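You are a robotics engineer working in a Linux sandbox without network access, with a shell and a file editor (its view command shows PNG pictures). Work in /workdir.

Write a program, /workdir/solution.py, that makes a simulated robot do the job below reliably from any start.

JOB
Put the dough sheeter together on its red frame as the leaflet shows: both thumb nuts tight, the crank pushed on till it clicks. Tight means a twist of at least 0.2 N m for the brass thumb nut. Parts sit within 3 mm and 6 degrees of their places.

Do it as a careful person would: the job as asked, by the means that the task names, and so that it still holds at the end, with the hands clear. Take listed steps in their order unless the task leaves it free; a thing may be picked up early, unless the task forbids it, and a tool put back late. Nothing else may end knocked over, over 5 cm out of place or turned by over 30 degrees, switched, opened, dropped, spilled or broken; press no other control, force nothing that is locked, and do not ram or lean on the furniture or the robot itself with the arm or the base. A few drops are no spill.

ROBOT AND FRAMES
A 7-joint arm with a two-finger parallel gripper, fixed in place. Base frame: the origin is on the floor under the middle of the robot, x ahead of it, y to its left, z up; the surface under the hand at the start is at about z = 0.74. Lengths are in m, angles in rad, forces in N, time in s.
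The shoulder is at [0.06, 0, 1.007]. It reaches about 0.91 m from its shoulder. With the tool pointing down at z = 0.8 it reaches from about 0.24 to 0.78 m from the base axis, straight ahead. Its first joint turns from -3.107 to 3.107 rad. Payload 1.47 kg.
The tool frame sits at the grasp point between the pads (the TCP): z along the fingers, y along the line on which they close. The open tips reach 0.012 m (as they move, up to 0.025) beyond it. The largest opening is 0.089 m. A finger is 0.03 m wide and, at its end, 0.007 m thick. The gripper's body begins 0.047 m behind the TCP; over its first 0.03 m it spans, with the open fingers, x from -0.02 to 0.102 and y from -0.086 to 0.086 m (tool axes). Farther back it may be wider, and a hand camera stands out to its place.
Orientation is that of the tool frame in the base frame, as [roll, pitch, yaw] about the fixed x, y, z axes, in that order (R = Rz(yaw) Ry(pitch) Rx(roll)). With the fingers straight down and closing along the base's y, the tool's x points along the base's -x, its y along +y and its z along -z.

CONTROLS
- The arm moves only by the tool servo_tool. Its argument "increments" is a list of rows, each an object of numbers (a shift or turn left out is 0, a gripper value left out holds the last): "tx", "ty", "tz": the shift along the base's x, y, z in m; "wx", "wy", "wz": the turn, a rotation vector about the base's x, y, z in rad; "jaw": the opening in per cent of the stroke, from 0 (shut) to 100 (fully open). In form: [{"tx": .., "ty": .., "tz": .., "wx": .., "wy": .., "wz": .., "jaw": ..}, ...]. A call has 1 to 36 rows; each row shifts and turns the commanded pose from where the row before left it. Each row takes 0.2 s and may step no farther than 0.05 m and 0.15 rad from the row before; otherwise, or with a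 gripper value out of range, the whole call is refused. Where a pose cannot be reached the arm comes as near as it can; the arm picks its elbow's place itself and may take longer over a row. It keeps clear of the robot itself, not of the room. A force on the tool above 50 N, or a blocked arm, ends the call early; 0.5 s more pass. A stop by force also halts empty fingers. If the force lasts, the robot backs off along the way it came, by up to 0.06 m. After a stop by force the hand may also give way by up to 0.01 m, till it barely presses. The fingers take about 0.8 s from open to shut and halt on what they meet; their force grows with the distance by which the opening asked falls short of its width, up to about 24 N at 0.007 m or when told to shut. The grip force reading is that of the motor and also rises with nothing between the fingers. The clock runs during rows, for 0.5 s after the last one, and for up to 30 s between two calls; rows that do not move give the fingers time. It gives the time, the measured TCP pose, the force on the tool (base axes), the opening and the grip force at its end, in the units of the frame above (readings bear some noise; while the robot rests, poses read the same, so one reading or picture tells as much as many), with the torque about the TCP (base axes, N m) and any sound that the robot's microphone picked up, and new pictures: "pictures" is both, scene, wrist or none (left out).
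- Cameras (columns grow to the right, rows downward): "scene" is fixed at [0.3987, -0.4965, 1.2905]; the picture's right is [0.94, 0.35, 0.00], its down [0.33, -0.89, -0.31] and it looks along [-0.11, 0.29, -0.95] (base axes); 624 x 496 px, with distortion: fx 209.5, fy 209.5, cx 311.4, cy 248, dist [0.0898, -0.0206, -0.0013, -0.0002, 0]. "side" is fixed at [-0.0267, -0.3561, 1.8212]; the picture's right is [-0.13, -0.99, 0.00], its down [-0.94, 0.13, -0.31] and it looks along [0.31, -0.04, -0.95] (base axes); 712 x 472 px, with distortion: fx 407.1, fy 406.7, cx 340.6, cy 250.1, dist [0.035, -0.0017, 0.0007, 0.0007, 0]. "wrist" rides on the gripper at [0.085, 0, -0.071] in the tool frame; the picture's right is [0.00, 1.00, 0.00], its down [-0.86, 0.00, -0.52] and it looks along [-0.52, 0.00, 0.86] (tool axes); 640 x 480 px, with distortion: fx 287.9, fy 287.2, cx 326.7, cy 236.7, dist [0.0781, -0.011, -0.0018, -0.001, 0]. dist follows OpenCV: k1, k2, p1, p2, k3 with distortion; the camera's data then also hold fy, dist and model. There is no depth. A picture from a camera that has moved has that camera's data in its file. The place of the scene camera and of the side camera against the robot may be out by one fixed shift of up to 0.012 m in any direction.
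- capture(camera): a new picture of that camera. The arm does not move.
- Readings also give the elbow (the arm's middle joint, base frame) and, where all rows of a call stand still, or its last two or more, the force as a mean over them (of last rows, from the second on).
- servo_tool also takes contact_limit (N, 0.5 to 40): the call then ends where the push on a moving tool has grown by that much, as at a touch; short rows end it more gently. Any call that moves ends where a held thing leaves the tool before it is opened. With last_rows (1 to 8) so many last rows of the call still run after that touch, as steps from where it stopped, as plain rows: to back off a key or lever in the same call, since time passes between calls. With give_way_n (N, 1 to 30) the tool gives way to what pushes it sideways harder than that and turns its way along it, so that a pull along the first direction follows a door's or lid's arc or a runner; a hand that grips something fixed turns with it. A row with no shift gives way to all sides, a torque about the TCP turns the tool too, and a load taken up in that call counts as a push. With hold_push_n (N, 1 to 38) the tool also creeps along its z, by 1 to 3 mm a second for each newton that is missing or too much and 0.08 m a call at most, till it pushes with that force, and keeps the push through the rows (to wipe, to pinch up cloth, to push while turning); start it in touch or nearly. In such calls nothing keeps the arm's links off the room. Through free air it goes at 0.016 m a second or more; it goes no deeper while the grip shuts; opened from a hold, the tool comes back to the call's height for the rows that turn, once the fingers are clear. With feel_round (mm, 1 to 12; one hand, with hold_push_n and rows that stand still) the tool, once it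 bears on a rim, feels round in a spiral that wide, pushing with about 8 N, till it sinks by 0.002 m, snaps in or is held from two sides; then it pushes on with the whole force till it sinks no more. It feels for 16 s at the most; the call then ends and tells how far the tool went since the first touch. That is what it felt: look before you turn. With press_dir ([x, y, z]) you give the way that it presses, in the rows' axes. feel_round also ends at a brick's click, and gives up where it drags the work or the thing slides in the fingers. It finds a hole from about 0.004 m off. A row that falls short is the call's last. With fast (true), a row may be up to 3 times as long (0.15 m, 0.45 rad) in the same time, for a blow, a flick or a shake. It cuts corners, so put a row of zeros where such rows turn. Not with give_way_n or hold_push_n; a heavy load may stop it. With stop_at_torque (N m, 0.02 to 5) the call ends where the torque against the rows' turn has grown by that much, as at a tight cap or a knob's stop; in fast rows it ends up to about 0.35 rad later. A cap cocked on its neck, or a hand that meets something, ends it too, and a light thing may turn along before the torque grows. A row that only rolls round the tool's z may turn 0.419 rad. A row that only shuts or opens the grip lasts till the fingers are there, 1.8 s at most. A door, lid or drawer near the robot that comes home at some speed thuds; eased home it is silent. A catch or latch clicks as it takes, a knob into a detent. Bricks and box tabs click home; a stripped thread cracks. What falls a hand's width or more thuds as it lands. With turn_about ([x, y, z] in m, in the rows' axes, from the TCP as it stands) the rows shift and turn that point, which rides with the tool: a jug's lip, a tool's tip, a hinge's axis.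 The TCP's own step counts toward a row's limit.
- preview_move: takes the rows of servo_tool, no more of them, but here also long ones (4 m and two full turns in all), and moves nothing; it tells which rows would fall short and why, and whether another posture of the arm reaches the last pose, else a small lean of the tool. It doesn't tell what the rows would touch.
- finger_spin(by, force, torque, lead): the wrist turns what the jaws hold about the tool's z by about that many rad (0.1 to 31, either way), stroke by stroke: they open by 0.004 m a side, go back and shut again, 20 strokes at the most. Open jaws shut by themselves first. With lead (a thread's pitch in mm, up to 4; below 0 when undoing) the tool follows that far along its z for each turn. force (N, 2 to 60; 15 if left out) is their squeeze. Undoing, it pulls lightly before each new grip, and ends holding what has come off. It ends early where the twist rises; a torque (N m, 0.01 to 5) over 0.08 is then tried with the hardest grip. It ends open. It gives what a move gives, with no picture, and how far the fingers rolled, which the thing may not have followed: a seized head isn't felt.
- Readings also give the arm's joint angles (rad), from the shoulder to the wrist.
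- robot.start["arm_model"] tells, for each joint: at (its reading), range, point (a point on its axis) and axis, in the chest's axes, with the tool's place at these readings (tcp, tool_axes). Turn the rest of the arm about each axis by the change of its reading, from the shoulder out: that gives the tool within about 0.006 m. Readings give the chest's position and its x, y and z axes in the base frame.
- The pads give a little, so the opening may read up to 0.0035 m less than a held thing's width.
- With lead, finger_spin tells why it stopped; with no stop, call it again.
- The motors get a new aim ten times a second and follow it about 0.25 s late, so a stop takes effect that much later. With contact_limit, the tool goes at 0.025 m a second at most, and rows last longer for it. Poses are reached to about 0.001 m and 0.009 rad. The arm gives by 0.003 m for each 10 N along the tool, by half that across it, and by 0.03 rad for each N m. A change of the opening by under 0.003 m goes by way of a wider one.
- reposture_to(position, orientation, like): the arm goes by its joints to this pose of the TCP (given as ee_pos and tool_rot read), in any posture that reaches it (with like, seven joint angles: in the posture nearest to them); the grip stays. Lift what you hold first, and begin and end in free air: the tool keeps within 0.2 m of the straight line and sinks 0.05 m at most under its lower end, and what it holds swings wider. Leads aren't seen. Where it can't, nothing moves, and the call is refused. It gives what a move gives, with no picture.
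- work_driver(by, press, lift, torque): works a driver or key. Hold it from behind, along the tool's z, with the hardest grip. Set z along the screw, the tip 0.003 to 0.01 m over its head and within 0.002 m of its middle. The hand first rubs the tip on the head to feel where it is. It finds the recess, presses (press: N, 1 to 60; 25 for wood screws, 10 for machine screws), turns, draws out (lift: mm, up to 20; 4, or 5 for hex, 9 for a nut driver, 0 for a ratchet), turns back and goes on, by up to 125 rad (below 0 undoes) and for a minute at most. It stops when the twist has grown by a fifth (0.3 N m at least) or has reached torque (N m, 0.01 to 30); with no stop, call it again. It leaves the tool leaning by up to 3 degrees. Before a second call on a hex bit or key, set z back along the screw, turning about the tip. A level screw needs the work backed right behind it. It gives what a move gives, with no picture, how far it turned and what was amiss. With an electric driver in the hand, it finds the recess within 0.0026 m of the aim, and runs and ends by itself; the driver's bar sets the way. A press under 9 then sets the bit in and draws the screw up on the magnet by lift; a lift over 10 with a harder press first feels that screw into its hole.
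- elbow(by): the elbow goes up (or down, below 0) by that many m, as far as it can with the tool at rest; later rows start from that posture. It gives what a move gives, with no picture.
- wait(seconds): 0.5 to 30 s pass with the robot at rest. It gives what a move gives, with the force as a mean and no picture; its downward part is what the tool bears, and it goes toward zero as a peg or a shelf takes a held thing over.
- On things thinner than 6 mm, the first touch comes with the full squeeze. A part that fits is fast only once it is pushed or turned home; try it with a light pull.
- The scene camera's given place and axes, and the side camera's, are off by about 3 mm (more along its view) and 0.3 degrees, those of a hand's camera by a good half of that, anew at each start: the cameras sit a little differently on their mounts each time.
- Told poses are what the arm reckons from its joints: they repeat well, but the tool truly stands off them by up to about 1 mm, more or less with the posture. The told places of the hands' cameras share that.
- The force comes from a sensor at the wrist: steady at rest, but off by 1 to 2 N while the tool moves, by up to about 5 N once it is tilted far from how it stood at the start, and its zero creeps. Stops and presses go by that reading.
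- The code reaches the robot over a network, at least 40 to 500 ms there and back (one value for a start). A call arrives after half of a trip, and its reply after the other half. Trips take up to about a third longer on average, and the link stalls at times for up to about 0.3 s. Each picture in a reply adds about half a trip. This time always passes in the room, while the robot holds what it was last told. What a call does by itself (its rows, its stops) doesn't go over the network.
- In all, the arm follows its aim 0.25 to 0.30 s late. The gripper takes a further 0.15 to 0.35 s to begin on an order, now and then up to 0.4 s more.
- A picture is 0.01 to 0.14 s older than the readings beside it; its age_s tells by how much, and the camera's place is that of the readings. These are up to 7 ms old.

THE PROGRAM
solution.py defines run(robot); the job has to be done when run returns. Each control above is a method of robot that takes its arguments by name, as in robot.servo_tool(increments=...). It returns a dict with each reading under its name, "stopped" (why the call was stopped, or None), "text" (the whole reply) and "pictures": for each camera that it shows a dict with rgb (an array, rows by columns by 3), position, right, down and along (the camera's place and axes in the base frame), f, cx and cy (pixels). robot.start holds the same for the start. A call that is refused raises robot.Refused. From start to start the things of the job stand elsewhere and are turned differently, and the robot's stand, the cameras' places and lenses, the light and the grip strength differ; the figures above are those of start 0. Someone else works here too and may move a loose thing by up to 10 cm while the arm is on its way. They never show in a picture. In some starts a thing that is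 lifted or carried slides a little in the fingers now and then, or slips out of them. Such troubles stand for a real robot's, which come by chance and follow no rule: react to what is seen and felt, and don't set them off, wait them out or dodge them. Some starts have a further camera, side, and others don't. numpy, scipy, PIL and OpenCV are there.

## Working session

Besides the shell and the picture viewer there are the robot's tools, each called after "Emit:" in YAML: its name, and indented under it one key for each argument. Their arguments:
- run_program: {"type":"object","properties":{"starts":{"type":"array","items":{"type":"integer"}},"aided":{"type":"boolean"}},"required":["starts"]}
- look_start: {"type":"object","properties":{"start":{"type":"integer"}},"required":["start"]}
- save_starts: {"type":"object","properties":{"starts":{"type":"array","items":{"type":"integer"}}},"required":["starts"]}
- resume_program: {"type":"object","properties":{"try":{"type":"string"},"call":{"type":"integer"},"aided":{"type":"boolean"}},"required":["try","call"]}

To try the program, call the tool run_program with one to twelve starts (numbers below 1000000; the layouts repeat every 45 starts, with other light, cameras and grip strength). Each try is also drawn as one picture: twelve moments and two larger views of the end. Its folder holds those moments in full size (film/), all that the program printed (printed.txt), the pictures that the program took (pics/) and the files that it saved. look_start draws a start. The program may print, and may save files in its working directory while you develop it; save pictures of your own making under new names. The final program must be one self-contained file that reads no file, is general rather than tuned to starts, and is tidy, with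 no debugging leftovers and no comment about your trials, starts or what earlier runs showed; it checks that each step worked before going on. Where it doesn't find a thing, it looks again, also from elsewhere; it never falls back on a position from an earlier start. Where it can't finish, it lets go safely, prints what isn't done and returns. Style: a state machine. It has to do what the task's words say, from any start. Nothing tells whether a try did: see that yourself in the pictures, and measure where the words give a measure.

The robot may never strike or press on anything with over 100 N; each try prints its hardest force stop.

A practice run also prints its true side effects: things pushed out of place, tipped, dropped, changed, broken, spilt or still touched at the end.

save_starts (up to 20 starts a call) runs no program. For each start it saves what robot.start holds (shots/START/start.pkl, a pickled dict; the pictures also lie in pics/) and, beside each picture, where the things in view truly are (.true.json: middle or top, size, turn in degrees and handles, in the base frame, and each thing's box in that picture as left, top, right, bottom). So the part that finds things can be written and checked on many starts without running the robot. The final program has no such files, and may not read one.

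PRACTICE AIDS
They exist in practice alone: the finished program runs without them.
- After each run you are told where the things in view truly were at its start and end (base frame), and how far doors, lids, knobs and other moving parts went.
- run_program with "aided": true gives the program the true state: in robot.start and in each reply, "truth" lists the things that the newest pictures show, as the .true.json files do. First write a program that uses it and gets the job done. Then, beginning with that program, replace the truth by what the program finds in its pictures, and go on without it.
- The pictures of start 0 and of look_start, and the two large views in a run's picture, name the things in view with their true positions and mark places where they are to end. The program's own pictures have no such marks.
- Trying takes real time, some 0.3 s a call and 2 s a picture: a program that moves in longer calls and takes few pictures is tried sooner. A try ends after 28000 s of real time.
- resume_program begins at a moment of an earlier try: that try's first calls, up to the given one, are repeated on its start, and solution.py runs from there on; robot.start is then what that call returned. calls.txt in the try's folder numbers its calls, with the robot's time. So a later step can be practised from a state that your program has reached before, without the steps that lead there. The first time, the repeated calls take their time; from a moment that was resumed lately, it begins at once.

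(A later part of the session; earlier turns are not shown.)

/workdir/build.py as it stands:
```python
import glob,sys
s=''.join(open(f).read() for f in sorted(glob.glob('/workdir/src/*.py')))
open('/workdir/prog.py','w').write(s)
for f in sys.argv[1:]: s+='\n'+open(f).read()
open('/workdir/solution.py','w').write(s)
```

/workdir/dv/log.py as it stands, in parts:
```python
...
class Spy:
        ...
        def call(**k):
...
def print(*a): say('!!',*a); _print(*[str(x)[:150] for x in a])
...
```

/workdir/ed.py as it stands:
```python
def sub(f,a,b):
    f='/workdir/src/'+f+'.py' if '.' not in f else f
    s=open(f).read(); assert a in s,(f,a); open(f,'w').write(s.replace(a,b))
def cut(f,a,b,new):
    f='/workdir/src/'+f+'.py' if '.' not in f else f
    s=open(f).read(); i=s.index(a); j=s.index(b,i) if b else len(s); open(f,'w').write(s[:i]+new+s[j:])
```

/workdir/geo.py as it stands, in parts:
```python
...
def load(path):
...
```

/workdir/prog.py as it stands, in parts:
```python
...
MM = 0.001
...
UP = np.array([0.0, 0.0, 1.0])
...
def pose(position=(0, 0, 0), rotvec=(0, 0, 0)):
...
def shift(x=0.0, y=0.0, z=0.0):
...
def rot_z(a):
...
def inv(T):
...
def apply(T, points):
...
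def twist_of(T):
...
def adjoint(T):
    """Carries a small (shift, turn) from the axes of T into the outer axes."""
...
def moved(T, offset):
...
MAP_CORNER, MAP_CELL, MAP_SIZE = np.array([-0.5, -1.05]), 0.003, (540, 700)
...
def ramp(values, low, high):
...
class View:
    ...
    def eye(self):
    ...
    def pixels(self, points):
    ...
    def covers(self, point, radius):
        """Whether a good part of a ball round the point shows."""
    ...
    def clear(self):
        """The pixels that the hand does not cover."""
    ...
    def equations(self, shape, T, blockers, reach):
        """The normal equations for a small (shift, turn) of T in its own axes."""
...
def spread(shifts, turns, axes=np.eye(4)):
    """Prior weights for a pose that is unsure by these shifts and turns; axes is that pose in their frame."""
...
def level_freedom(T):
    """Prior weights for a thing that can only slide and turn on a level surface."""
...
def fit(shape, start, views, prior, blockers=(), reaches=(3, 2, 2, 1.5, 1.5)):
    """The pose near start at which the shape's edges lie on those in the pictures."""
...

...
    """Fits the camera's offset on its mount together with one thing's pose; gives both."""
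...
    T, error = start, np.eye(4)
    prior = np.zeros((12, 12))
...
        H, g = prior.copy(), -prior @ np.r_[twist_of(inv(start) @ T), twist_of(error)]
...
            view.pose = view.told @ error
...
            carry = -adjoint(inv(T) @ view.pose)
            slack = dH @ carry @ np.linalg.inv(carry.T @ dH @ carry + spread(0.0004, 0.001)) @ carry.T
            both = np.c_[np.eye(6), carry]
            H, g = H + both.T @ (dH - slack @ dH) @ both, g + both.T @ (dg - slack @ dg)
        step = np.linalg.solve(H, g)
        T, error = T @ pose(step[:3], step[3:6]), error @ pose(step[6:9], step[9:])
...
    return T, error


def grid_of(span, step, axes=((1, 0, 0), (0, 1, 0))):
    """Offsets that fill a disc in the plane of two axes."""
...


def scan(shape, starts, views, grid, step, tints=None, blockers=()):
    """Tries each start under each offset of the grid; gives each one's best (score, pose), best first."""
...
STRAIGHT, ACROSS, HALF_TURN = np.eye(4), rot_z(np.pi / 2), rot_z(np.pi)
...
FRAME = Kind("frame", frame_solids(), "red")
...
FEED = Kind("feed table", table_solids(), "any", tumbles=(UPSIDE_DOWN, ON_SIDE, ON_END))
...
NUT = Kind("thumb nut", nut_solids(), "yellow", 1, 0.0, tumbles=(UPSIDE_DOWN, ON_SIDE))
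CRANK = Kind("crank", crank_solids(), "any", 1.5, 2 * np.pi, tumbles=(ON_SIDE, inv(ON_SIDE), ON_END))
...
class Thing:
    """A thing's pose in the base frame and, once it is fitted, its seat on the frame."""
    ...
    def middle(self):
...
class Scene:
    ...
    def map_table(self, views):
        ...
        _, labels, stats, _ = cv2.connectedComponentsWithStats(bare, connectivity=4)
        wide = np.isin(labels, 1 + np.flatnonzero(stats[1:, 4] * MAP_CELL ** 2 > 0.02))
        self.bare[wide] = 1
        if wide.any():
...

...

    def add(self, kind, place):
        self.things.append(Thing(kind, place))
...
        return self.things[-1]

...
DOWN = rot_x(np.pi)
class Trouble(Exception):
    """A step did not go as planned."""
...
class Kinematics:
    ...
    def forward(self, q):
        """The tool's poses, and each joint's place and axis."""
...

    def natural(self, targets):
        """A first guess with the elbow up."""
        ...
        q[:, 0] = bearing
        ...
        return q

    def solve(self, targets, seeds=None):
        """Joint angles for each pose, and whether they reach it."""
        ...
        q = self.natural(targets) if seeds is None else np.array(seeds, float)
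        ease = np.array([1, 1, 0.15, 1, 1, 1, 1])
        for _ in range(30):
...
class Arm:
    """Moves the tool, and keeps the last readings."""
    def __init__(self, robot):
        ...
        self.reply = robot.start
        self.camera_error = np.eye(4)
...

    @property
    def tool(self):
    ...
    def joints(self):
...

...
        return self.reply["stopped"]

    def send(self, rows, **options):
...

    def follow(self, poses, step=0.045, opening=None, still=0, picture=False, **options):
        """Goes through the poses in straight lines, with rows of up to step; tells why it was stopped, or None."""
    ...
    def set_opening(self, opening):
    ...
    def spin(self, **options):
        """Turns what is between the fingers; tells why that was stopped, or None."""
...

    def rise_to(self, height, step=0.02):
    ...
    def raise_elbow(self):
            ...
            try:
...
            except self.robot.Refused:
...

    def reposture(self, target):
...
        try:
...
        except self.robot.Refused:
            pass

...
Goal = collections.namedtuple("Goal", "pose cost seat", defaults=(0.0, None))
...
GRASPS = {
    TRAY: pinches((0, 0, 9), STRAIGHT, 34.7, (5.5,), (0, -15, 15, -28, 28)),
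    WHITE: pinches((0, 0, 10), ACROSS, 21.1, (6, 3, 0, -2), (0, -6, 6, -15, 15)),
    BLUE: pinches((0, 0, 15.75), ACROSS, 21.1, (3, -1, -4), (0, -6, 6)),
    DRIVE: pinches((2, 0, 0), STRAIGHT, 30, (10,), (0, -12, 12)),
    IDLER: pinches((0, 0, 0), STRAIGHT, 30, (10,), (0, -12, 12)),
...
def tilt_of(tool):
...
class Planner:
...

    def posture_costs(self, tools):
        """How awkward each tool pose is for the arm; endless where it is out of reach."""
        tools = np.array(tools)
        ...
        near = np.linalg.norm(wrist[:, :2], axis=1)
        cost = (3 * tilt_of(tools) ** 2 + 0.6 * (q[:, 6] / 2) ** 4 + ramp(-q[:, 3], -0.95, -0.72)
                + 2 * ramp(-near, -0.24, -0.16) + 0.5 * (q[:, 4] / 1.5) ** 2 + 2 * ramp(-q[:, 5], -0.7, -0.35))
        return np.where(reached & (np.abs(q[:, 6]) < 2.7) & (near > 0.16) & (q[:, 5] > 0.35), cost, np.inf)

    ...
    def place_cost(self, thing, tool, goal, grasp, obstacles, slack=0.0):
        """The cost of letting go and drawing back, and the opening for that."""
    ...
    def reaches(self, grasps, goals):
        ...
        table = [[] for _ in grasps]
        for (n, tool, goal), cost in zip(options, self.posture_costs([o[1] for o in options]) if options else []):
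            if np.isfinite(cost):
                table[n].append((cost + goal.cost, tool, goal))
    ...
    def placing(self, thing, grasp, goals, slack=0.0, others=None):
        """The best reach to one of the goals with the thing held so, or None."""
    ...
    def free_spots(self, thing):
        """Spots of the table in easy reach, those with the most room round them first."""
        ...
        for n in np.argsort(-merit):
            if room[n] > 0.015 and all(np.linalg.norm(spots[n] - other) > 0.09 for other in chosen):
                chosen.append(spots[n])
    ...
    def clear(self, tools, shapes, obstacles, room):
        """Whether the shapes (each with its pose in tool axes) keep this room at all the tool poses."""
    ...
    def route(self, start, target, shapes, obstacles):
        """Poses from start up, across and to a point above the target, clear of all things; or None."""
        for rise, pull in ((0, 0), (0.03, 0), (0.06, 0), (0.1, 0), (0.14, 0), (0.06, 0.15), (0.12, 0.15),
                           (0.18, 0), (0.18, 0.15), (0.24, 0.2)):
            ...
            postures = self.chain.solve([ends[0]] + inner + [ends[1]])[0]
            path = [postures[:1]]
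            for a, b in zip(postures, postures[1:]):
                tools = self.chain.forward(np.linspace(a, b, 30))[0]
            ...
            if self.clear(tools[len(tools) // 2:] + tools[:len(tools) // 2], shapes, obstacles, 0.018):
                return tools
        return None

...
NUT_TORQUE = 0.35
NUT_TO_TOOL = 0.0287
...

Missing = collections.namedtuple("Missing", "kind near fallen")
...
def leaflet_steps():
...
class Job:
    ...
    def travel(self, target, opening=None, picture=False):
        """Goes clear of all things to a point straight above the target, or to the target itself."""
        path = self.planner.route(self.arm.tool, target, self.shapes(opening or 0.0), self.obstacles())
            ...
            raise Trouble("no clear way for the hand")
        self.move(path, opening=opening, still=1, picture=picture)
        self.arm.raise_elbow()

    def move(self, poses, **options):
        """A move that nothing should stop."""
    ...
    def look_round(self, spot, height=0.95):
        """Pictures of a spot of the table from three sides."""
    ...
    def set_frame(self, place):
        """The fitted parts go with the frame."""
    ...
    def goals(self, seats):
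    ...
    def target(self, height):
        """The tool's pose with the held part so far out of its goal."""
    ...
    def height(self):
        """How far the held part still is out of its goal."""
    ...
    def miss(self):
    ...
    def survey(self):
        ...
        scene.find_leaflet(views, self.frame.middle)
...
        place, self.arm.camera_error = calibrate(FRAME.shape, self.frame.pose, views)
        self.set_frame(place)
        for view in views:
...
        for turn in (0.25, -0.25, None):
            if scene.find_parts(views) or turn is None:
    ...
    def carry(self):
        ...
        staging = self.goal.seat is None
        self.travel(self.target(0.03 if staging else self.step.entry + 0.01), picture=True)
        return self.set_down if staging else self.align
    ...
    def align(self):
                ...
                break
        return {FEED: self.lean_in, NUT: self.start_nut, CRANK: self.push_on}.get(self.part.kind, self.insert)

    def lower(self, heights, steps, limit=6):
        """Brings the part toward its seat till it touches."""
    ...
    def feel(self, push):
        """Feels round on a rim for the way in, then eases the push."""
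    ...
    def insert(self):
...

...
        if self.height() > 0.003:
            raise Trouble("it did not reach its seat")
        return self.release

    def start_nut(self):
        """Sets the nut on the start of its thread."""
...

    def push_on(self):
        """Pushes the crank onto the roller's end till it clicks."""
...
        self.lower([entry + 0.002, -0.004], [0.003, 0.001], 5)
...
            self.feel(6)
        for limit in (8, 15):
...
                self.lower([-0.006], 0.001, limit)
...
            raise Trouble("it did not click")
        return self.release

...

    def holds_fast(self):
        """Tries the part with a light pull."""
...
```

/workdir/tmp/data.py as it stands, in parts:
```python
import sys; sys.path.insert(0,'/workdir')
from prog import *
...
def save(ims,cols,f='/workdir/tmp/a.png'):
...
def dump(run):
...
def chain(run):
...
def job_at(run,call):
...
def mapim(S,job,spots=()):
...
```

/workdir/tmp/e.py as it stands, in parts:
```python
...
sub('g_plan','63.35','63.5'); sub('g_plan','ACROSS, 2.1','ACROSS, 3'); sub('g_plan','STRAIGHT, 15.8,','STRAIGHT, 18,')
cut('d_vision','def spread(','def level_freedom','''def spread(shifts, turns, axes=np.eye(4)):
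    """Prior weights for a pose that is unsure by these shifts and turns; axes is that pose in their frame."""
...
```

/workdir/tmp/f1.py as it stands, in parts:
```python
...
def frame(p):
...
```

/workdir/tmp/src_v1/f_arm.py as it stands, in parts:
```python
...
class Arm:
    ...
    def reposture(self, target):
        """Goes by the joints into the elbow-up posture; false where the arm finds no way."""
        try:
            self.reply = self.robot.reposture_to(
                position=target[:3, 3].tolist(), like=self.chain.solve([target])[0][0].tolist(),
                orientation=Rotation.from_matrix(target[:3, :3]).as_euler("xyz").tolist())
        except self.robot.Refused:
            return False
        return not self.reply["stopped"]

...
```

```bash
cd /workdir && cat > tmp/e1.py <<'E'
import sys; sys.path.insert(0,'/workdir')
from ed import *
cut('d_vision','def calibrate(','def grid_of(','''def calibrate(shape, start, views):
    """Fits the camera's offset on its mount together with one thing's pose; gives both."""
    views = [view for view in views if view.covers(apply(start, shape.middle), shape.radius)]
    starts = [start @ rot_z(yaw) for yaw in np.linspace(-0.016, 0.016, 5)]
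    seen = [fit(shape, scan(shape, starts, [view], grid_of(0.009, 0.001), 0.001)[0][1], [view],
                spread(0.004, (0.004, 0.004, 0.05))) for view in views]
    T, error = start, np.eye(4)
    prior = np.zeros((12, 12))
    prior[:6, :6], prior[6:, 6:] = level_freedom(start), spread((0.002, 0.002, 0.005), 0.004)
    for reach in (2, 3, 3, 2, 2, 1.5, 1.5):
        H, g = prior.copy(), -prior @ np.r_[twist_of(inv(start) @ T), twist_of(error)]
        for view, place in zip(views, seen):
            view.pose = view.told @ error
            dH, dg = view.equations(shape, place, (), reach)
            dg = dg + dH @ twist_of(inv(T) @ place)
            carry = -adjoint(inv(T) @ view.pose)
            slack = dH @ carry @ np.linalg.inv(carry.T @ dH @ carry + spread(0.0004, 0.001)) @ carry.T
            both = np.c_[np.eye(6), carry]
            H, g = H + both.T @ (dH - slack @ dH) @ both, g + both.T @ (dg - slack @ dg)
        step = np.linalg.solve(H, g)
        T, error = T @ pose(step[:3], step[3:6]), error @ pose(step[6:9], step[9:])
        seen = [T] * len(views)
    return T, error


''')
sub('h_job','''        self.set_frame(place)
        for turn in (0.25''','''        self.set_frame(place)
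        for view in views:
            view.pose = view.told @ self.arm.camera_error
        for turn in (0.25''')
sub('h_job','''        close = self.look_round(self.frame.middle)
        views += close
''','''        views += self.look_round(self.frame.middle)
''')
# sounds
sub('f_arm','''        self.camera_error = np.eye(4)

''','''        self.camera_error = np.eye(4)
        self.sounds = ""

''')
cut('f_arm','    def heard(','    def follow(','''    def call(self, control, **arguments):
        """Runs a control of the robot; tells why it was stopped, or None."""
        self.reply = control(**arguments)
        self.sounds += "".join(line for line in self.reply["text"].splitlines() if line.startswith("heard"))
        return self.reply["stopped"]

    def send(self, rows, **options):
        return self.call(self.robot.servo_tool, increments=rows, **options)

''')
sub('f_arm','''        self.reply = self.robot.finger_spin(**options)
        return self.reply["stopped"]''','''        return self.call(self.robot.finger_spin, **options)''')
sub('f_arm','self.reply = self.robot.elbow(by=0.3)','self.call(self.robot.elbow, by=0.3)')
sub('f_arm','''            self.reply = self.robot.reposture_to(
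                position=target[:3, 3].tolist(), like=self.chain.solve([target])[0][0].tolist(),
                orientation=Rotation.from_matrix(target[:3, :3]).as_euler("xyz").tolist())
        except self.robot.Refused:
            return False
        return not self.reply["stopped"]''','''            self.call(self.robot.reposture_to, position=target[:3, 3].tolist(),
                      orientation=Rotation.from_matrix(target[:3, :3]).as_euler("xyz").tolist(),
                      like=self.chain.solve([target])[0][0].tolist())
        except self.robot.Refused:
            pass''')
sub('f_arm','"""Goes by the joints into the elbow-up posture; false where the arm finds no way."""','"""Goes by the joints into the elbow-up posture, where the arm finds a way."""')
cut('h_job','    def push_on(','    def holds_fast(','''    def push_on(self):
        """Pushes the crank onto the roller's end till it clicks."""
        entry, self.arm.sounds = self.step.entry, ""
        self.lower([entry + 0.002, -0.004], [0.003, 0.001], 5)
        if not self.clicked() and 0.004 < self.height() < entry + 0.005:
            self.feel(6)
        for limit in (8, 15):
            if not self.clicked() and self.height() < entry - 0.003:
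                self.lower([-0.006], 0.001, limit)
        if not self.clicked() and not self.holds_fast():
            raise Trouble("it did not click")
        return self.release

    def clicked(self):
        return self.height() < 0.004 and any(sound in self.arm.sounds for sound in ("snap", "click"))

''')
# lean-in
sub('h_job','''NUT_TO_TOOL = 0.0287

''','''NUT_TO_TOOL = 0.0287
FEED_CORNER = np.array([0.0648, 0.0268])
# The way of a feed table's leading corner: outward along and across the frame and up (mm), with its two leans.
LEAN_IN = [((-2.2, -2.0, 10.0), 0.06, 0.09), ((-2.2, -2.0, 2.8), 0.06, 0.09), ((0.8, -2.0, 2.8), 0.06, 0.09),
           ((0.8, -2.0, 2.8), 0.0, 0.09), ((0.3, 1.2, 2.8), 0.0, 0.09), ((0.3, 1.2, 2.8), 0.0, 0.0),
           ((0.0, 0.0, 2.8), 0.0, 0.0)]
''')
sub('h_job','{NUT: self.start_nut, CRANK: self.push_on}','{FEED: self.lean_in, NUT: self.start_nut, CRANK: self.push_on}')
sub('h_job','''    def start_nut(self):''','''    def lean_in(self):
        """Sets a feed table into its pockets corner first, so that their rims guide it."""
        near = np.sign(inv(self.held)[0, 3]) or 1.0
        outer = -np.sign((inv(self.goal.pose) @ self.frame.pose)[1, 3])
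        corner = shift(*FEED_CORNER * [near, outer])
        self.arm.follow([self.goal.pose @ corner @ pose(np.multiply(offset, MM) * [near, outer, 1],
                                                        (-outer * across, near * along, 0)) @ inv(self.held @ corner)
                         for offset, along, across in LEAN_IN], step=0.002, contact_limit=8)
        self.note("leant", self.miss())
        self.lower([-0.003], 0.001)
        if self.height() > 0.003:
            raise Trouble("it did not reach its seat")
        return self.release

    def start_nut(self):''')
# bare map
sub('e_scene','''        self.things.append(Thing(kind, place))
''','''        self.things.append(Thing(kind, place))
        cells = cv2.convexHull(((apply(place, kind.shape.corners)[:, :2] - MAP_CORNER) / MAP_CELL).astype(np.int32))
        cv2.fillConvexPoly(self.bare, cells, 1)
        cv2.polylines(self.bare, [cells], True, 1, round((0.04 + min(kind.shape.high[2], 0.06)) / MAP_CELL))
''')
E
python3 tmp/e1.py && python3 build.py dv/log.py && cat > tmp/t32.py <<'E'
from data import *
S,job=job_at('020_start4',94)
print([(t.kind.name,t.middle.round(3).tolist()) for t in job.scene.things if t.seat is None])
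import glob
last=max(int(f.split('_')[-1][:-4]) for f in glob.glob('/workdir/runs/020_start4/st_*.pkl'))
S,job=job_at('020_start4',last)
sp=job.planner.free_spots(job.part); print(sp)
save([mapim(S,job,sp)],1)
crank=S.Thing(S.CRANK,np.eye(4)); seat=job.steps[-1].seats[0]
staying=[(t.shape,t.pose) for t in job.scene.things if t.kind in (S.FRAME,S.LEAFLET,S.REST,S.TIN)]
for turn in (S.STRAIGHT,S.HALF_TURN):
    goal=S.Goal(job.frame.pose@turn@seat,0.0,seat); print(goal.pose[:3,3])
    for g in S.GRASPS[S.CRANK]:
        tool=goal.pose@g.pose
        if S.tilt_of(tool)>np.radians(85) or S.tilt_of(g.pose)>np.radians(95): continue
        q,r=job.arm.chain.solve([tool])
        print(round(np.degrees(S.tilt_of(g.pose))),round(np.degrees(S.tilt_of(tool))),'camz',round(tool[2,0],2),job.planner.posture_costs([tool]).round(1),q[0],r,job.planner.place_cost(crank,tool,goal,g,staying))
E
cd tmp && OMP_NUM_THREADS=1 python3 t32.py
```

```text
[('frame', [0.597, -0.024, 0.81]), ('leaflet', [0.819, 0.002, 0.869]), ('tin', [0.842, -0.483, 0.795]), ('top bridge', [0.56, -0.445, 0.755]), ('blue block', [0.348, -0.286, 0.756]), ('blue block', [0.397, -0.432, 0.756]), ('thumb nut', [0.49, -0.201, 0.749]), ('thumb nut', [0.676, -0.329, 0.749]), ('short roller', [0.665, 0.349, 0.763]), ('roller rest', [0.63, 0.345, 0.748]), ('feed table', [0.442, 0.174, 0.781]), ('feed table', [0.435, 0.394, 0.781]), ('crank', [0.323, -0.368, 0.771]), ('white block', [0.472, -0.311, 0.75]), ('white block', [0.422, -0.192, 0.75])]
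[array([0.67, 0.61, 0.75]), array([0.85, 0.46, 0.75]), array([0.74, 0.55, 0.75]), array([0.81, 0.37, 0.75])]
[ 0.7  -0.03  0.8 ]
90 0 camz 0.0 [0.] [-0.04  0.82 -0.    1.31 -0.    1.01 -0.02] [ True] (inf, 0.026)
80 10 camz -0.17 [0.4] [-0.04  1.05 -0.    0.87 -0.    1.39 -0.02] [ True] (inf, 0.026)
70 20 camz -0.34 [inf] [-0.04  1.37 -0.    0.72 -0.01  1.95 -0.02] [False] (inf, 0.026)
60 30 camz -0.5 [inf] [ 0.07  1.94 -0.02  0.72 -2.31  2.97 -2.5 ] [False] (inf, 0.026)
50 40 camz -0.64 [inf] [-0.06  1.94 -0.06  0.72 -2.93  2.45 -2.93] [False] (inf, 0.026)
40 50 camz -0.77 [inf] [-0.09  1.94 -0.06  0.72 -2.93  2.2  -2.93] [False] (inf, 0.026)
30 60 camz -0.87 [inf] [-0.09  1.94 -0.06  0.72 -2.93  2.05 -2.93] [False] (inf, 0.026)
20 70 camz -0.94 [inf] [-0.1   1.94 -0.05  0.72 -2.93  1.96 -2.93] [False] (inf, 0.026)
10 80 camz -0.98 [inf] [-0.1   1.94 -0.05  0.72 -2.93  1.91 -2.93] [False] (inf, 0.026)
90 0 camz -0.0 [inf] [-0.01  0.82 -0.05  1.31  0.04  1.01  2.93] [False] (inf, 0.026)
80 10 camz 0.17 [inf] [-0.02  1.05 -0.04  0.87  0.03  1.39  2.93] [False] (inf, 0.026)
70 20 camz 0.34 [inf] [-0.05  1.37 -0.03  0.72  0.06  1.93  2.93] [False] (inf, 0.026)
60 30 camz 0.5 [inf] [-0.12  1.64 -0.06  0.72  0.31  2.45  2.93] [False] (inf, 0.026)
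50 40 camz 0.64 [inf] [-0.22  1.8  -0.07  0.72  0.68  2.62  2.93] [False] (inf, 0.026)
40 50 camz 0.77 [inf] [-0.25  1.85 -0.07  0.72  0.82  2.59  2.93] [False] (inf, 0.026)
30 60 camz 0.87 [inf] [-0.26  1.87 -0.07  0.72  0.86  2.46  2.93] [False] (inf, 0.026)
20 70 camz 0.94 [inf] [-0.15  1.94 -0.07  0.72 -2.93  2.14 -0.26] [False] (inf, 0.026)
10 80 camz 0.98 [inf] [-0.2   1.94 -0.07  0.72 -2.93  1.88 -0.33] [False] (inf, 0.026)
[ 0.5  -0.02  0.8 ]
90 0 camz -0.0 [inf] [-0.04  0.12 -0.02  2.44  0.    0.59  2.93] [False] (inf, 0.026)
80 10 camz -0.17 [inf] [-0.05  0.04 -0.01  2.6   0.02  0.32  2.93] [False] (inf, 0.026)
70 20 camz -0.34 [inf] [-0.03  0.02 -0.    2.75  0.16  0.02  2.93] [False] (np.float64(0.010710376246913888), 0.036)
60 30 camz -0.5 [inf] [-0.13  0.07  0.03  2.87 -0.12 -0.32  2.93] [False] (0.0, 0.036)
50 40 camz -0.64 [inf] [-0.11  0.22  0.01  2.93 -0.08 -0.71  2.93] [False] (0.0, 0.036)
40 50 camz -0.77 [inf] [-0.12  0.45  0.02  2.94 -0.07 -1.12  2.93] [False] (0.0, 0.036)
30 60 camz -0.87 [inf] [-0.13  0.72  0.03  2.88 -0.07 -1.51  2.93] [False] (inf, 0.026)
20 70 camz -0.94 [inf] [-0.18  0.97  0.04  2.81 -0.14 -1.54  2.93] [False] (inf, 0.026)
10 80 camz -0.98 [inf] [-0.19  1.21  0.03  2.79 -0.2  -1.54  2.93] [False] (inf, 0.026)
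90 0 camz 0.0 [0.7] [-0.05  0.12 -0.    2.44 -0.    0.59 -0.04] [ True] (inf, 0.026)
80 10 camz 0.17 [inf] [-0.06  0.04  0.    2.6   0.02  0.32 -0.06] [ True] (inf, 0.026)
70 20 camz 0.34 [inf] [-0.03  0.02  0.    2.75  0.14  0.02 -0.15] [ True] (inf, 0.026)
60 30 camz 0.5 [inf] [-0.1   0.07 -0.01  2.86 -0.15 -0.32  0.06] [ True] (np.float64(0.38793105175645287), 0.036)
50 40 camz 0.64 [inf] [-0.08  0.21 -0.02  2.94 -0.09 -0.71  0.  ] [ True] (0.0, 0.036)
40 50 camz 0.77 [inf] [-0.08  0.45 -0.02  2.94 -0.08 -1.12 -0.01] [ True] (0.0, 0.036)
30 60 camz 0.87 [inf] [-0.07  0.72 -0.03  2.88 -0.08 -1.51 -0.02] [ True] (0.0, 0.036)
20 70 camz 0.94 [inf] [-0.09  0.97 -0.02  2.81 -0.08 -1.54 -0.04] [False] (0.0, 0.036)
10 80 camz 0.98 [inf] [-0.12  1.21 -0.01  2.8  -0.13 -1.54 -0.09] [False] (inf, 0.026)
```

View /workdir/tmp/a.png

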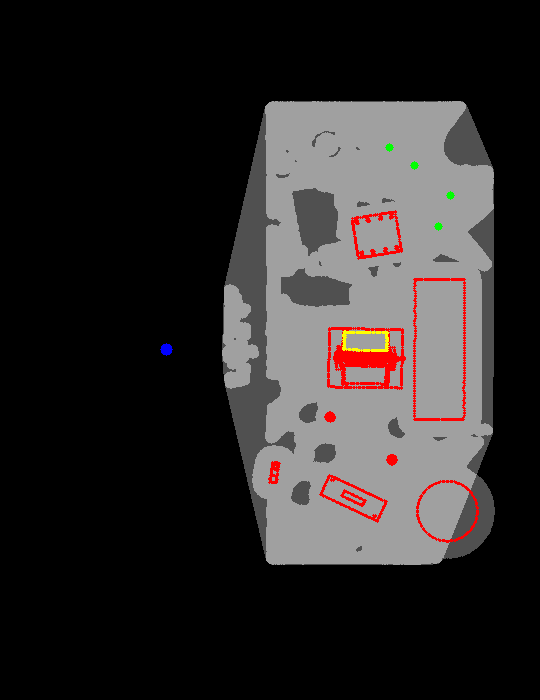

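```bash
cd /workdir && cat > tmp/e2.py <<'E'
import sys; sys.path.insert(0,'/workdir')
from ed import *
sub('e_scene','MAP_CELL ** 2 > 0.02))','MAP_CELL ** 2 > 0.04))')
sub('e_scene','''        cv2.fillConvexPoly(self.bare, cells, 1)
        cv2.polylines(self.bare, [cells], True, 1, round((0.04 + min(kind.shape.high[2], 0.06)) / MAP_CELL))
''','''        cv2.fillConvexPoly(self.bare, cells, 1)
        cv2.polylines(self.bare, [cells], True, 1, round((0.04 + min(kind.shape.high[2], 0.06)) / MAP_CELL))
        self.bare &= self.top
''')
sub('e_scene','''    def add(self, kind, place):
''','''    def add(self, kind, place):
        """Lists a thing; the table round it then counts as free of unknown things."""
''')
sub('g_plan','''            if room[n] > 0.015 and all(''','''            if room[n] > 0.015 and 0.28 < away[n] < 0.68 and all(''')
cut('f_arm','    def natural(','        ease = np','''    def guess(self, targets, elbow, bend):
        """A first guess with the elbow up."""
        wrist = targets[:, :3, 3] - 0.25 * targets[:, :3, 2] - self.shoulder
        bearing = np.arctan2(wrist[:, 1], wrist[:, 0])
        side = np.c_[-np.sin(bearing), np.cos(bearing), 0 * bearing]
        q = np.tile([0, 0.3, 0, elbow, 0, bend, 0], (len(targets), 1))
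        q[:, 0] = bearing
        q[:, 6] = np.arctan2(-np.sum(targets[:, :3, 0] * side, axis=1), -np.sum(targets[:, :3, 1] * side, axis=1))
        return q

    def solve(self, targets):
        """Joint angles for each pose, and whether they reach it; the wrist bends back only where it has to."""
        targets = np.array(targets)
        q, reached = self.refine(targets, self.guess(targets, 1.7, 1.1))
        awkward = np.flatnonzero((q[:, 3] > 2.0) & ((np.abs(q[:, 4]) > 1.9) | (q[:, 5] < 0) | ~reached))
        if len(awkward):
            other, works = self.refine(targets[awkward], self.guess(targets[awkward], 2.7, -0.8))
            works &= (np.abs(other[:, 4]) < 1.4) & (other[:, 5] < 0)
            q[awkward[works]], reached[awkward[works]] = other[works], True
        return q, reached

    def refine(self, targets, q):
''')
sub('g_plan','''    def posture_costs(self, tools):
        """How awkward each tool pose is for the arm; endless where it is out of reach."""''','''    def posture_costs(self, tools, may_bend_back):
        """How awkward each tool pose is for the arm; endless where it is out of reach."""''')
sub('g_plan','''        cost = (3 * tilt_of(tools) ** 2 + 0.6 * (q[:, 6] / 2) ** 4 + ramp(-q[:, 3], -0.95, -0.72)
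                + 2 * ramp(-near, -0.24, -0.16) + 0.5 * (q[:, 4] / 1.5) ** 2 + 2 * ramp(-q[:, 5], -0.7, -0.35))
        return np.where(reached & (np.abs(q[:, 6]) < 2.7) & (near > 0.16) & (q[:, 5] > 0.35), cost, np.inf)''','''        bend = np.maximum(q[:, 5], -q[:, 5] - 0.15) if may_bend_back else q[:, 5]
        cost = (3 * tilt_of(tools) ** 2 + 0.6 * (q[:, 6] / 2) ** 4 + ramp(-q[:, 3], -0.95, -0.72) + 3 * (q[:, 5] < 0)
                + 2 * ramp(-near, -0.24, -0.16) + 0.5 * (q[:, 4] / 1.5) ** 2 + 2 * ramp(-bend, -0.7, -0.35))
        return np.where(reached & (np.abs(q[:, 6]) < 2.7) & (near > 0.16) & (bend > 0.35), cost, np.inf)''')
sub('g_plan','''        for (n, tool, goal), cost in zip(options, self.posture_costs([o[1] for o in options]) if options else []):
''','''        costs = self.posture_costs([o[1] for o in options], goals[0].seat is not None) if options else []
        for (n, tool, goal), cost in zip(options, costs):
''')
sub('g_plan','''        """Poses from start up, across and to a point above the target, clear of all things; or None."""
''','''        """Postures from start up, across and to a point above the target, clear of all things; or None."""
        bent_back = self.chain.solve([target])[0][0, 5] < -0.4
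''')
sub('g_plan','''            path = [postures[:1]]
''','''            if bent_back and postures[-1, 5] > -0.25:
                continue
            path = [postures[:1]]
''')
sub('g_plan','''                return tools
''','''                return np.vstack(path)
''')
sub('h_job','''        self.move(path, opening=opening, still=1, picture=picture)
''','''        tools = list(self.arm.chain.forward(path)[0])
        if path[0, 5] * path[-1, 5] < 0:
            straight = np.flatnonzero(np.abs(path[:, 5]) < 0.45)
            first, last = max(straight[0], 1), min(straight[-1] + 1, len(path) - 1)
            self.move(tools[:first], opening=opening)
            self.arm.reposture(tools[last], path[last])
            tools = tools[last:]
        self.move(tools, opening=opening, still=1, picture=picture)
''')
sub('h_job','''        """Goes clear of all things to a point straight above the target, or to the target itself."""''','''        """Goes clear of all things to the target or straight above it; by the joints where the wrist bends over."""''')
sub('f_arm','def reposture(self, target):','def reposture(self, target, posture=None):')
sub('f_arm','like=self.chain.solve([target])[0][0].tolist())','like=(self.chain.solve([target])[0][0] if posture is None else posture).tolist())')
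sub('h_job','''        self.travel(self.target(0.03 if staging else self.step.entry + 0.01), picture=True)''','''        room = 0.022 if part.kind is CRANK else 0.01
        self.travel(self.target(0.03 if staging else self.step.entry + room), picture=True)''')
E
python3 tmp/e2.py && python3 build.py dv/log.py && cat > tmp/t33.py <<'E'
from data import *
import time
S,job=job_at('020_start4',94)
print(pickle.load(open('/workdir/shots/2/start.pkl','rb'))['arm_model']['range'])
crank=S.Thing(S.CRANK,np.eye(4)); seat=job.steps[-1].seats[0]
F0=job.frame.pose.copy()
leaf=[t for t in job.scene.things if t.kind is S.LEAFLET][0]
for r in (0.47,0.53,0.58,0.63,0.68):
  row=[]
  for yaw in (0,10,20,30,45,60,75,90):
    F=shift(r,0,0.74)@rot_z(np.radians(yaw))
    staying=[(S.FRAME.shape,F),(leaf.shape,moved(leaf.pose,[r-F0[0,3],0,0]))]
    cs=[]
    for turn in (S.STRAIGHT,S.HALF_TURN):
        goal=S.Goal(F@turn@seat,0.0,seat)
        ps=[job.planner.placing(crank,g,[goal],others=staying) for g in S.GRASPS[S.CRANK] if S.tilt_of(g.pose)<np.radians(55)]
        p=min([p for p in ps if p],key=lambda p:p.cost,default=None)
        if p: q=job.arm.chain.solve([p.tool])[0][0]; cs.append((p.cost,f"{'FN'[turn is S.HALF_TURN]}{p.cost:.1f}/{np.degrees(S.tilt_of(p.tool)):.0f} {q[4]:.1f},{q[5]:.1f}"))
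    row.append(min(cs)[1] if cs else '-')
  print(r,' | '.join(row))
E
cd tmp && OMP_NUM_THREADS=1 python3 t33.py
```

```text
[[-3.05433, 3.05433], [-2.02458, 2.05949], [-3.05433, 3.05433], [-0.05236, 3.15905], [-3.05433, 3.05433], [-1.65806, 3.10669], [-3.05433, 3.05433]]
0.47 - | - | - | N3.5/40 1.6,0.6 | N1.8/40 1.2,0.7 | N1.7/40 1.0,0.9 | F1.5/40 -0.5,1.3 | N1.6/40 0.6,1.2
0.53 - | - | N4.8/40 2.1,0.4 | N3.0/50 1.8,0.7 | N1.9/40 1.3,0.7 | N1.7/40 1.0,0.9 | F1.5/40 -0.5,1.4 | N1.6/40 0.6,1.2
0.58 N5.4/40 0.0,-0.7 | N5.4/40 -0.5,-0.7 | N4.0/50 2.2,0.6 | N3.1/50 1.9,0.7 | N2.0/40 1.3,0.7 | N1.7/40 1.0,0.9 | F1.5/40 -0.5,1.5 | F1.6/40 -0.6,1.3
0.63 N5.3/50 0.0,-1.0 | N5.1/50 2.7,0.5 | N4.2/50 2.2,0.6 | N3.3/50 1.9,0.7 | N2.1/40 1.3,0.7 | N1.7/40 1.0,0.9 | N1.6/40 0.8,1.1 | F1.6/40 -0.6,1.3
0.68 N5.3/50 0.0,-0.9 | N5.3/50 -0.4,-0.9 | N4.5/50 2.2,0.5 | N3.6/50 1.9,0.6 | N2.1/40 1.2,0.7 | N1.7/40 1.0,0.9 | N1.6/40 0.8,1.1 | F1.6/40 -0.6,1.4
```

```bash
cd /workdir && ls tmp/*.png tmp/*.jpg *.png 2>/dev/null | head -30; ls runs/020_start3 | grep -v '^v_\|^st_'; ls runs/020_start3/film; python3 - <<'E'
import json
d=json.load(open('shots/7/pics/000_side.true.json')) if __import__('os').path.exists('shots/7/pics/000_side.true.json') else json.load(open('shots/7/pics/000_scene.true.json'))
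print({k:v for k,v in d.items() if k!='things'})
for t in d['things']:
    if t['name'] in('crank','sheeter frame','long drive roller'): print(t)
E
```

```text
tmp/a.png
tmp/b.png
tmp/c.png
tmp/d.png
tmp/det0.png
tmp/det1.png
tmp/det10.png
tmp/det11.png
tmp/det12.png
tmp/det13.png
tmp/det2.png
tmp/det3.png
tmp/det6.png
tmp/det7.png
tmp/det8.png
tmp/det9.png
tmp/e.png
tmp/e2.png
tmp/f.png
tmp/m1.png
tmp/m2.png
tmp/m8.png
calls.txt
dump.pkl
film
film.png
log.txt
pics
printed.txt
solution.py
00_0s.png
01_24s.png
02_94s.png
03_134s.png
04_177s.png
05_230s.png
06_310s.png
07_397s.png
08_495s.png
09_615s.png
10_985s.png
11_1213s.png
{'time_s': 0.0}
{'name': 'sheeter frame', 'centre': [0.538, -0.022, 0.81], 'size': [0.22, 0.176, 0.14], 'yaw': -12.0, 'tilt': 0, 'foot_top_z': [0.74, 0.88], 'box': [276, 158, 393, 263]}
{'name': 'long drive roller', 'centre': [0.522, 0.223, 0.763], 'size': [0.03, 0.03, 0.21], 'yaw': 4.0, 'tilt': 90, 'foot_top_z': [0.747, 0.779], 'box': [251, 145, 288, 177]}
{'name': 'crank', 'centre': [0.329, -0.319, 0.771], 'size': [0.062, 0.022, 0.062], 'yaw': -165.0, 'tilt': 0, 'foot_top_z': [0.74, 0.802], 'box': [368, 338, 388, 368]}
```

View /workdir/start0/pics/000_scene.png

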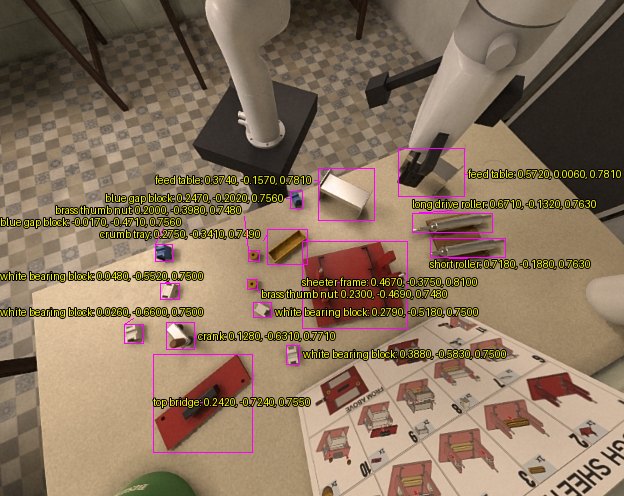

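```bash
cd /workdir && ls runs/00[1-6]*/pics | head -60; cat > tmp/t34.py <<'E'
from data import *
best=[]
for run in ['020_start3','020_start4','020_start0']:
    D=dump(run); i=[i for i,d in enumerate(D) if 'things' in d][0]
    L=[p for n,p,s,_ in D[i]['things'] if n=='leaflet'][0]
    c=apply(L,np.array([[149,210,259],[149,-210,259],[0,-210,2],[0,210,2]])*MM)
    for d in D:
        v=d['view']; px=v.pixels(c)
        if (apply(inv(v.pose),c)[:,2]<0.05).any(): continue
        H=cv2.getPerspectiveTransform(px.astype(np.float32),np.float32([[0,0],[1260,0],[1260,890],[0,890]]))
        m=cv2.warpPerspective(v.clear.astype(np.uint8),H,(1260,890))
        best.append((m.mean()*cv2.contourArea(px.astype(np.float32))**0.5,m.mean(),run,d['call'],cv2.warpPerspective(np.clip(v.image,0,255).astype(np.uint8),H,(1260,890),flags=cv2.INTER_CUBIC)))
        best=sorted(best,key=lambda b:-b[0])[:3]
print([b[:4] for b in best]); save([best[0][4]],1)
E
cd tmp && OMP_NUM_THREADS=1 python3 t34.py
```

```text
runs/002_start1/pics:
000_scene.json
000_scene.png
000_side.json
000_side.png
000_wrist.json
000_wrist.png

runs/003_start1/pics:
000_scene.json
000_scene.png
000_side.json
000_side.png
000_wrist.json
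000_wrist.png
001_wrist.json
001_wrist.png
002_wrist.json
002_wrist.png
004_wrist.json
004_wrist.png
005_wrist.json
005_wrist.png
007_wrist.json
007_wrist.png
008_wrist.json
008_wrist.png
010_wrist.json
010_wrist.png
011_wrist.json
011_wrist.png
013_wrist.json
013_wrist.png
014_wrist.json
014_wrist.png
016_wrist.json
016_wrist.png
017_wrist.json
017_wrist.png
019_wrist.json
019_wrist.png

runs/004_start0/pics:
000_scene.json
000_scene.png
000_side.json
000_side.png
000_wrist.json
000_wrist.png
003_wrist.json
003_wrist.png
005_wrist.json
005_wrist.png
006_wrist.json
006_wrist.png
008_wrist.json
008_wrist.png
009_wrist.json
009_wrist.png
011_wrist.json
[(np.float64(262.1014970581757), np.float64(0.3458052434456929), '020_start0', 96), (np.float64(261.29836695901963), np.float64(0.3866791510611735), '020_start0', 146), (np.float64(257.28560783177033), np.float64(0.4813670411985019), '020_start0', 151)]
```

View /workdir/tmp/a.png

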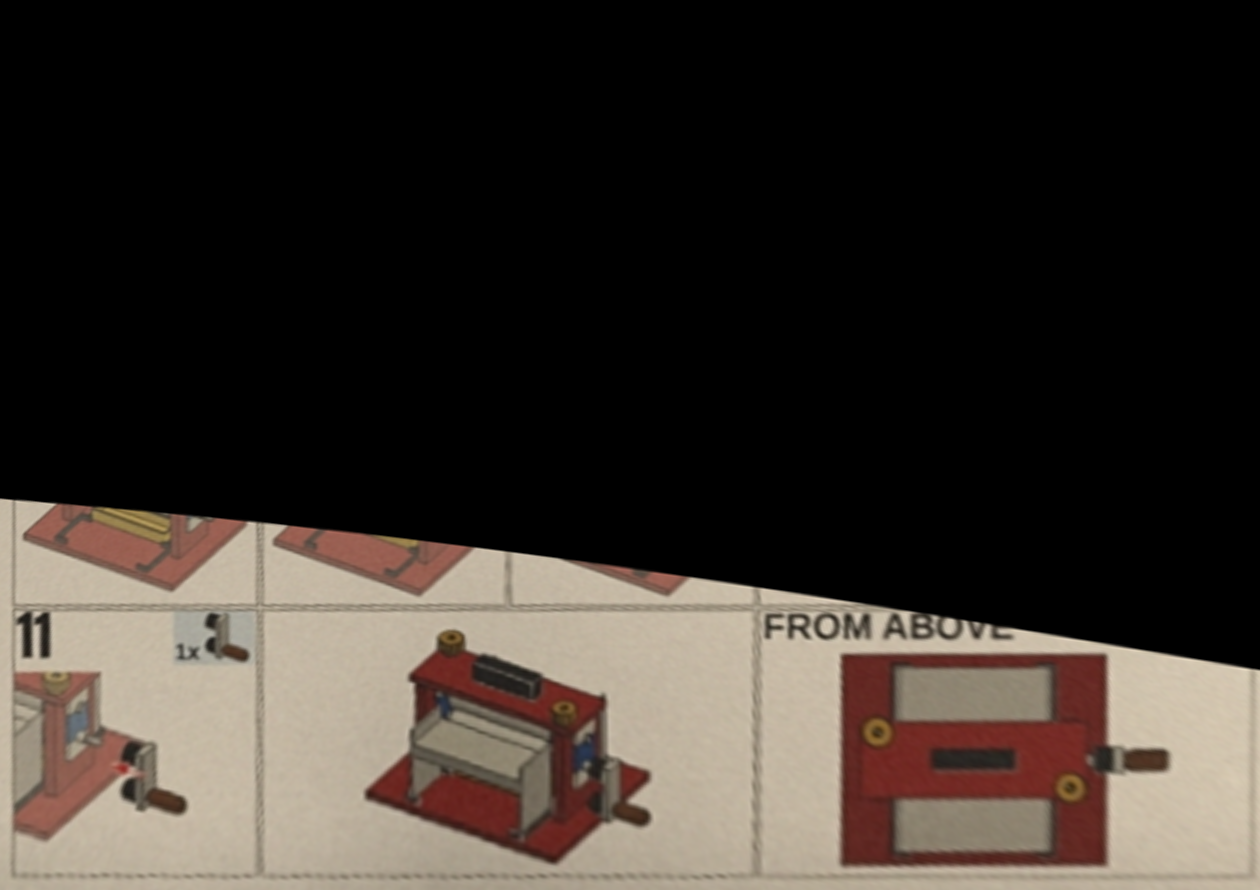

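```bash
cd /workdir && cat > tmp/t35.py <<'E'
from data import *
S,job=job_at('020_start4',94)
ch=job.arm.chain; seat=job.steps[-1].seats[0]
print(ch.zero); print(ch.points.round(3)); print(ch.axes.round(2)); print(ch.tool[:3,3])
rng=np.random.default_rng(0)
for r,yaw in ((0.538,-10),(0.555,-5),(0.5,0)):
  F=shift(r,0,0.74)@rot_z(np.radians(yaw))
  for turn in (S.HALF_TURN,S.STRAIGHT):
    for g in S.GRASPS[S.CRANK]:
        tool=F@turn@seat@g.pose
        if S.tilt_of(tool)>np.radians(62) or S.tilt_of(g.pose)>np.radians(65): continue
        seeds=rng.uniform(ch.limits[:,0],ch.limits[:,1],(150,7)); seeds[:,0]*=0.3; seeds[:,2]*=0.4; seeds[:,1]=rng.uniform(-0.5,1,150)
        q,ok=ch.refine(np.array([tool]*150),seeds)
        q,ok=ch.refine(np.array([tool]*150),q)
        q=q[ok]
        if len(q):
            m=np.min(np.minimum(q-ch.limits[:,0],ch.limits[:,1]-q),axis=1)-0.05*np.abs(q[:,2])
            b=q[m.argmax()]; print(r,yaw,'FN'[turn is S.HALF_TURN],'tilt',round(np.degrees(S.tilt_of(tool))),'camz',round(tool[2,0],1),len(q),b,ch.solve([tool])[0][0],ch.solve([tool])[1])
E
cd tmp && OMP_NUM_THREADS=1 python3 t35.py
```

```text
[-0.87 -0.2  -0.01  1.96 -0.    1.38  2.26]
[[ 0.06  0.    1.01]
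 [ 0.06  0.    1.01]
 [ 0.02  0.04  1.29]
 [ 0.06  0.01  1.3 ]
 [ 0.28 -0.27  1.31]
 [ 0.28 -0.27  1.31]
 [ 0.33 -0.32  1.22]]
[[ 0.    0.    1.  ]
 [ 0.77  0.64  0.  ]
 [-0.13  0.15  0.98]
 [ 0.77  0.64  0.  ]
 [ 0.63 -0.75 -0.19]
 [ 0.77  0.64 -0.  ]
 [ 0.   -0.   -1.  ]]
[ 0.33 -0.32  1.07]
0.538 -10 N tilt 30 camz -0.5 105 [-1.16 -0.12  1.14  2.65 -2.48 -0.03 -0.48] [-0.13 -0.08  0.05  2.73 -2.17  0.05 -0.89] [ True]
0.538 -10 N tilt 40 camz -0.6 43 [-0.08 -0.12  0.14  2.79 -2.57  0.25 -0.36] [ 0.02 -0.12  0.03  2.8  -2.56  0.26 -0.39] [ True]
0.538 -10 N tilt 50 camz -0.8 39 [ 0.14 -0.14  0.01  2.92 -2.64  0.54 -0.22] [ 0.13 -0.14  0.02  2.92 -2.64  0.53 -0.22] [ True]
0.538 -10 N tilt 60 camz -0.9 36 [ 0.23 -0.07  0.04  3.01 -2.64  0.87 -0.11] [ 0.25 -0.07  0.01  3.01 -2.64  0.87 -0.11] [ True]
0.538 -10 N tilt 30 camz 0.5 113 [-1.02 -0.11  0.98  2.67 -2.38 -0.01  2.54] [ 0.41 -0.02  0.01  2.98  0.83 -0.39 -0.27] [ True]
0.538 -10 N tilt 40 camz 0.6 46 [ 0.24 -0.13 -0.2   2.8  -2.53  0.28  2.69] [ 0.02 -0.12  0.03  2.8  -2.56  0.26  2.75] [ True]
0.538 -10 N tilt 50 camz 0.8 26 [ 0.55 -0.16 -0.43  2.93 -2.62  0.57  2.83] [ 0.13 -0.14  0.02  2.92 -2.64  0.53  2.92] [ True]
0.538 -10 N tilt 60 camz 0.9 7 [ 0.75  0.81 -0.26  3.02  0.5  -1.49  0.56] [ 0.26 -0.07  0.01  3.01 -2.64  0.87  2.93] [False]
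0.555 -5 N tilt 30 camz -0.5 51 [-0.12 -0.    0.02  2.61 -2.49 -0.01 -0.67] [ 0.05 -0.02  0.16  2.99  0.41 -0.36 -2.93] [False]
0.555 -5 N tilt 40 camz -0.6 35 [ 1.12 -0.2  -1.21  2.77 -2.61  0.3  -0.63] [-0.01  0.17  0.21  3.04  0.29 -0.79 -2.93] [False]
0.555 -5 N tilt 50 camz -0.8 45 [ 1.17 -0.27 -1.23  2.89 -2.79  0.58 -0.47] [-0.04  0.48  0.23  3.04  0.28 -1.26 -2.93] [False]
0.555 -5 N tilt 60 camz -0.9 48 [ 0.11 -0.05  0.02  2.98 -2.9   0.84 -0.06] [ 0.02  0.8   0.18  2.97  0.27 -1.54 -2.93] [False]
0.555 -5 N tilt 30 camz 0.5 107 [-0.09 -0.   -0.01  2.61 -2.48 -0.01  2.47] [ 0.21 -0.02  0.    2.98  0.43 -0.36 -0.14] [ True]
0.555 -5 N tilt 40 camz 0.6 27 [ 1.2  -0.28 -1.31  2.78 -2.54  0.34  2.38] [ 0.01  0.17  0.19  3.04  0.29 -0.79 -0.01] [False]
0.555 -5 N tilt 50 camz 0.8 31 [ 1.02 -0.19 -1.04  2.88 -2.82  0.55  2.79] [-0.1   0.49  0.29  3.04  0.29 -1.27 -0.04] [ True]
0.555 -5 N tilt 60 camz 0.9 15 [ 1.04  1.02 -0.7   3.01  0.2  -1.5   0.86] [-0.1   0.82  0.26  2.97  0.24 -1.54 -0.05] [False]
0.5 0 N tilt 30 camz -0.5 36 [ 0.42 -0.19 -0.61  2.78 -2.66  0.   -0.69] [-0.18 -0.27  0.08  3.04 -0.23 -0.33 -2.93] [False]
0.5 0 N tilt 40 camz -0.6 17 [-0.63 -0.34  0.84  2.93  2.83  0.25  0.61] [-0.13 -0.04  0.05  3.04 -0.1  -0.81 -2.93] [False]
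0.5 0 N tilt 30 camz 0.5 45 [ 0.41 -0.18 -0.59  2.78 -2.68 -0.    2.47] [ 0.   -0.28  0.    3.04  0.   -0.32 -0.  ] [False]
0.5 0 N tilt 40 camz 0.6 20 [ 0.63 -0.35 -0.86  2.93 -2.83  0.25  2.52] [ 0.   -0.04  0.    3.04  0.   -0.8  -0.  ] [False]
0.5 0 F tilt 30 camz -0.5 103 [ 0.    1.05 -0.01  0.9   0.    1.71 -0.  ] [-0.    1.05 -0.    0.9   0.    1.71  0.  ] [ True]
0.5 0 F tilt 30 camz 0.5 16 [ 0.41  1.28 -1.06  0.85  0.84  1.9   2.81] [ 0.02  1.05 -0.04  0.9   0.03  1.71  2.93] [False]
```

```bash
cd /workdir && cat > dv/fold.py <<'E'

def run(robot):
    np.set_printoptions(precision=2,suppress=True,linewidth=200)
    arm=Arm(robot); ch=arm.chain; ch.limits[3,1]=3.15; ch.limits[4]=[-3.0,3.0]
    seat=leaflet_steps()[-1].seats[0]
    B=shift(*ch.shoulder[:2])@rot_z(np.pi/2)@shift(*-ch.shoulder[:2])
    home=B@shift(0.48,0,1.05)@DOWN
    arm.rise_to(1.1); arm.set_opening(0.022); arm.reposture(home)
    out=open('log.txt','w')
    for r,yaw in ((0.6,0),(0.555,-5),(0.538,-10),(0.5,0),(0.5,-15)):
        F=B@shift(r,0,0.74)@rot_z(np.radians(yaw))
        for g in GRASPS[CRANK]:
            tool=F@HALF_TURN@seat@g.pose; t=round(np.degrees(tilt_of(tool)))
            if t not in(30,40,50) or tilt_of(g.pose)>np.radians(65): continue
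            away=moved(tool,-0.035*F[:3,0])
            seed=ch.guess(np.array([away]),2.7,-0.8)
            if tool[2,0]<0: seed[0,4:]=[-2.7,0.5,-0.3]
            q,ok=ch.refine(np.array([away]),seed); q,ok=ch.refine(np.array([away]),q)
            s=f'{r} {yaw} tilt{t} cam{tool[2,0]:.1f} {ok} {q[0]}'
            try:
                arm.call(robot.reposture_to,position=away[:3,3].tolist(),orientation=Rotation.from_matrix(away[:3,:3]).as_euler('xyz').tolist(),like=q[0].tolist())
                s+=f' -> {arm.joints} {arm.reply["stopped"]}'
                st=arm.follow([tool],step=0.005,still=1); s+=f' in {twist_of(inv(tool)@arm.tool)*1000} {st} F{np.array(arm.reply["wrist_force"])}'
                st=arm.follow([away,moved(away,0.14*UP)],step=0.015); s+=f' up {arm.joints[3:]} {st}'
                arm.reposture(home); s+=f' home {np.linalg.norm((arm.tool-home)[:3,3]):.3f}'
            except robot.Refused as e: s+=' REFUSED '+str(e)[:200]
            print(s,file=out,flush=True)
E
python3 build.py dv/fold.py
```

```text
(no output)
```

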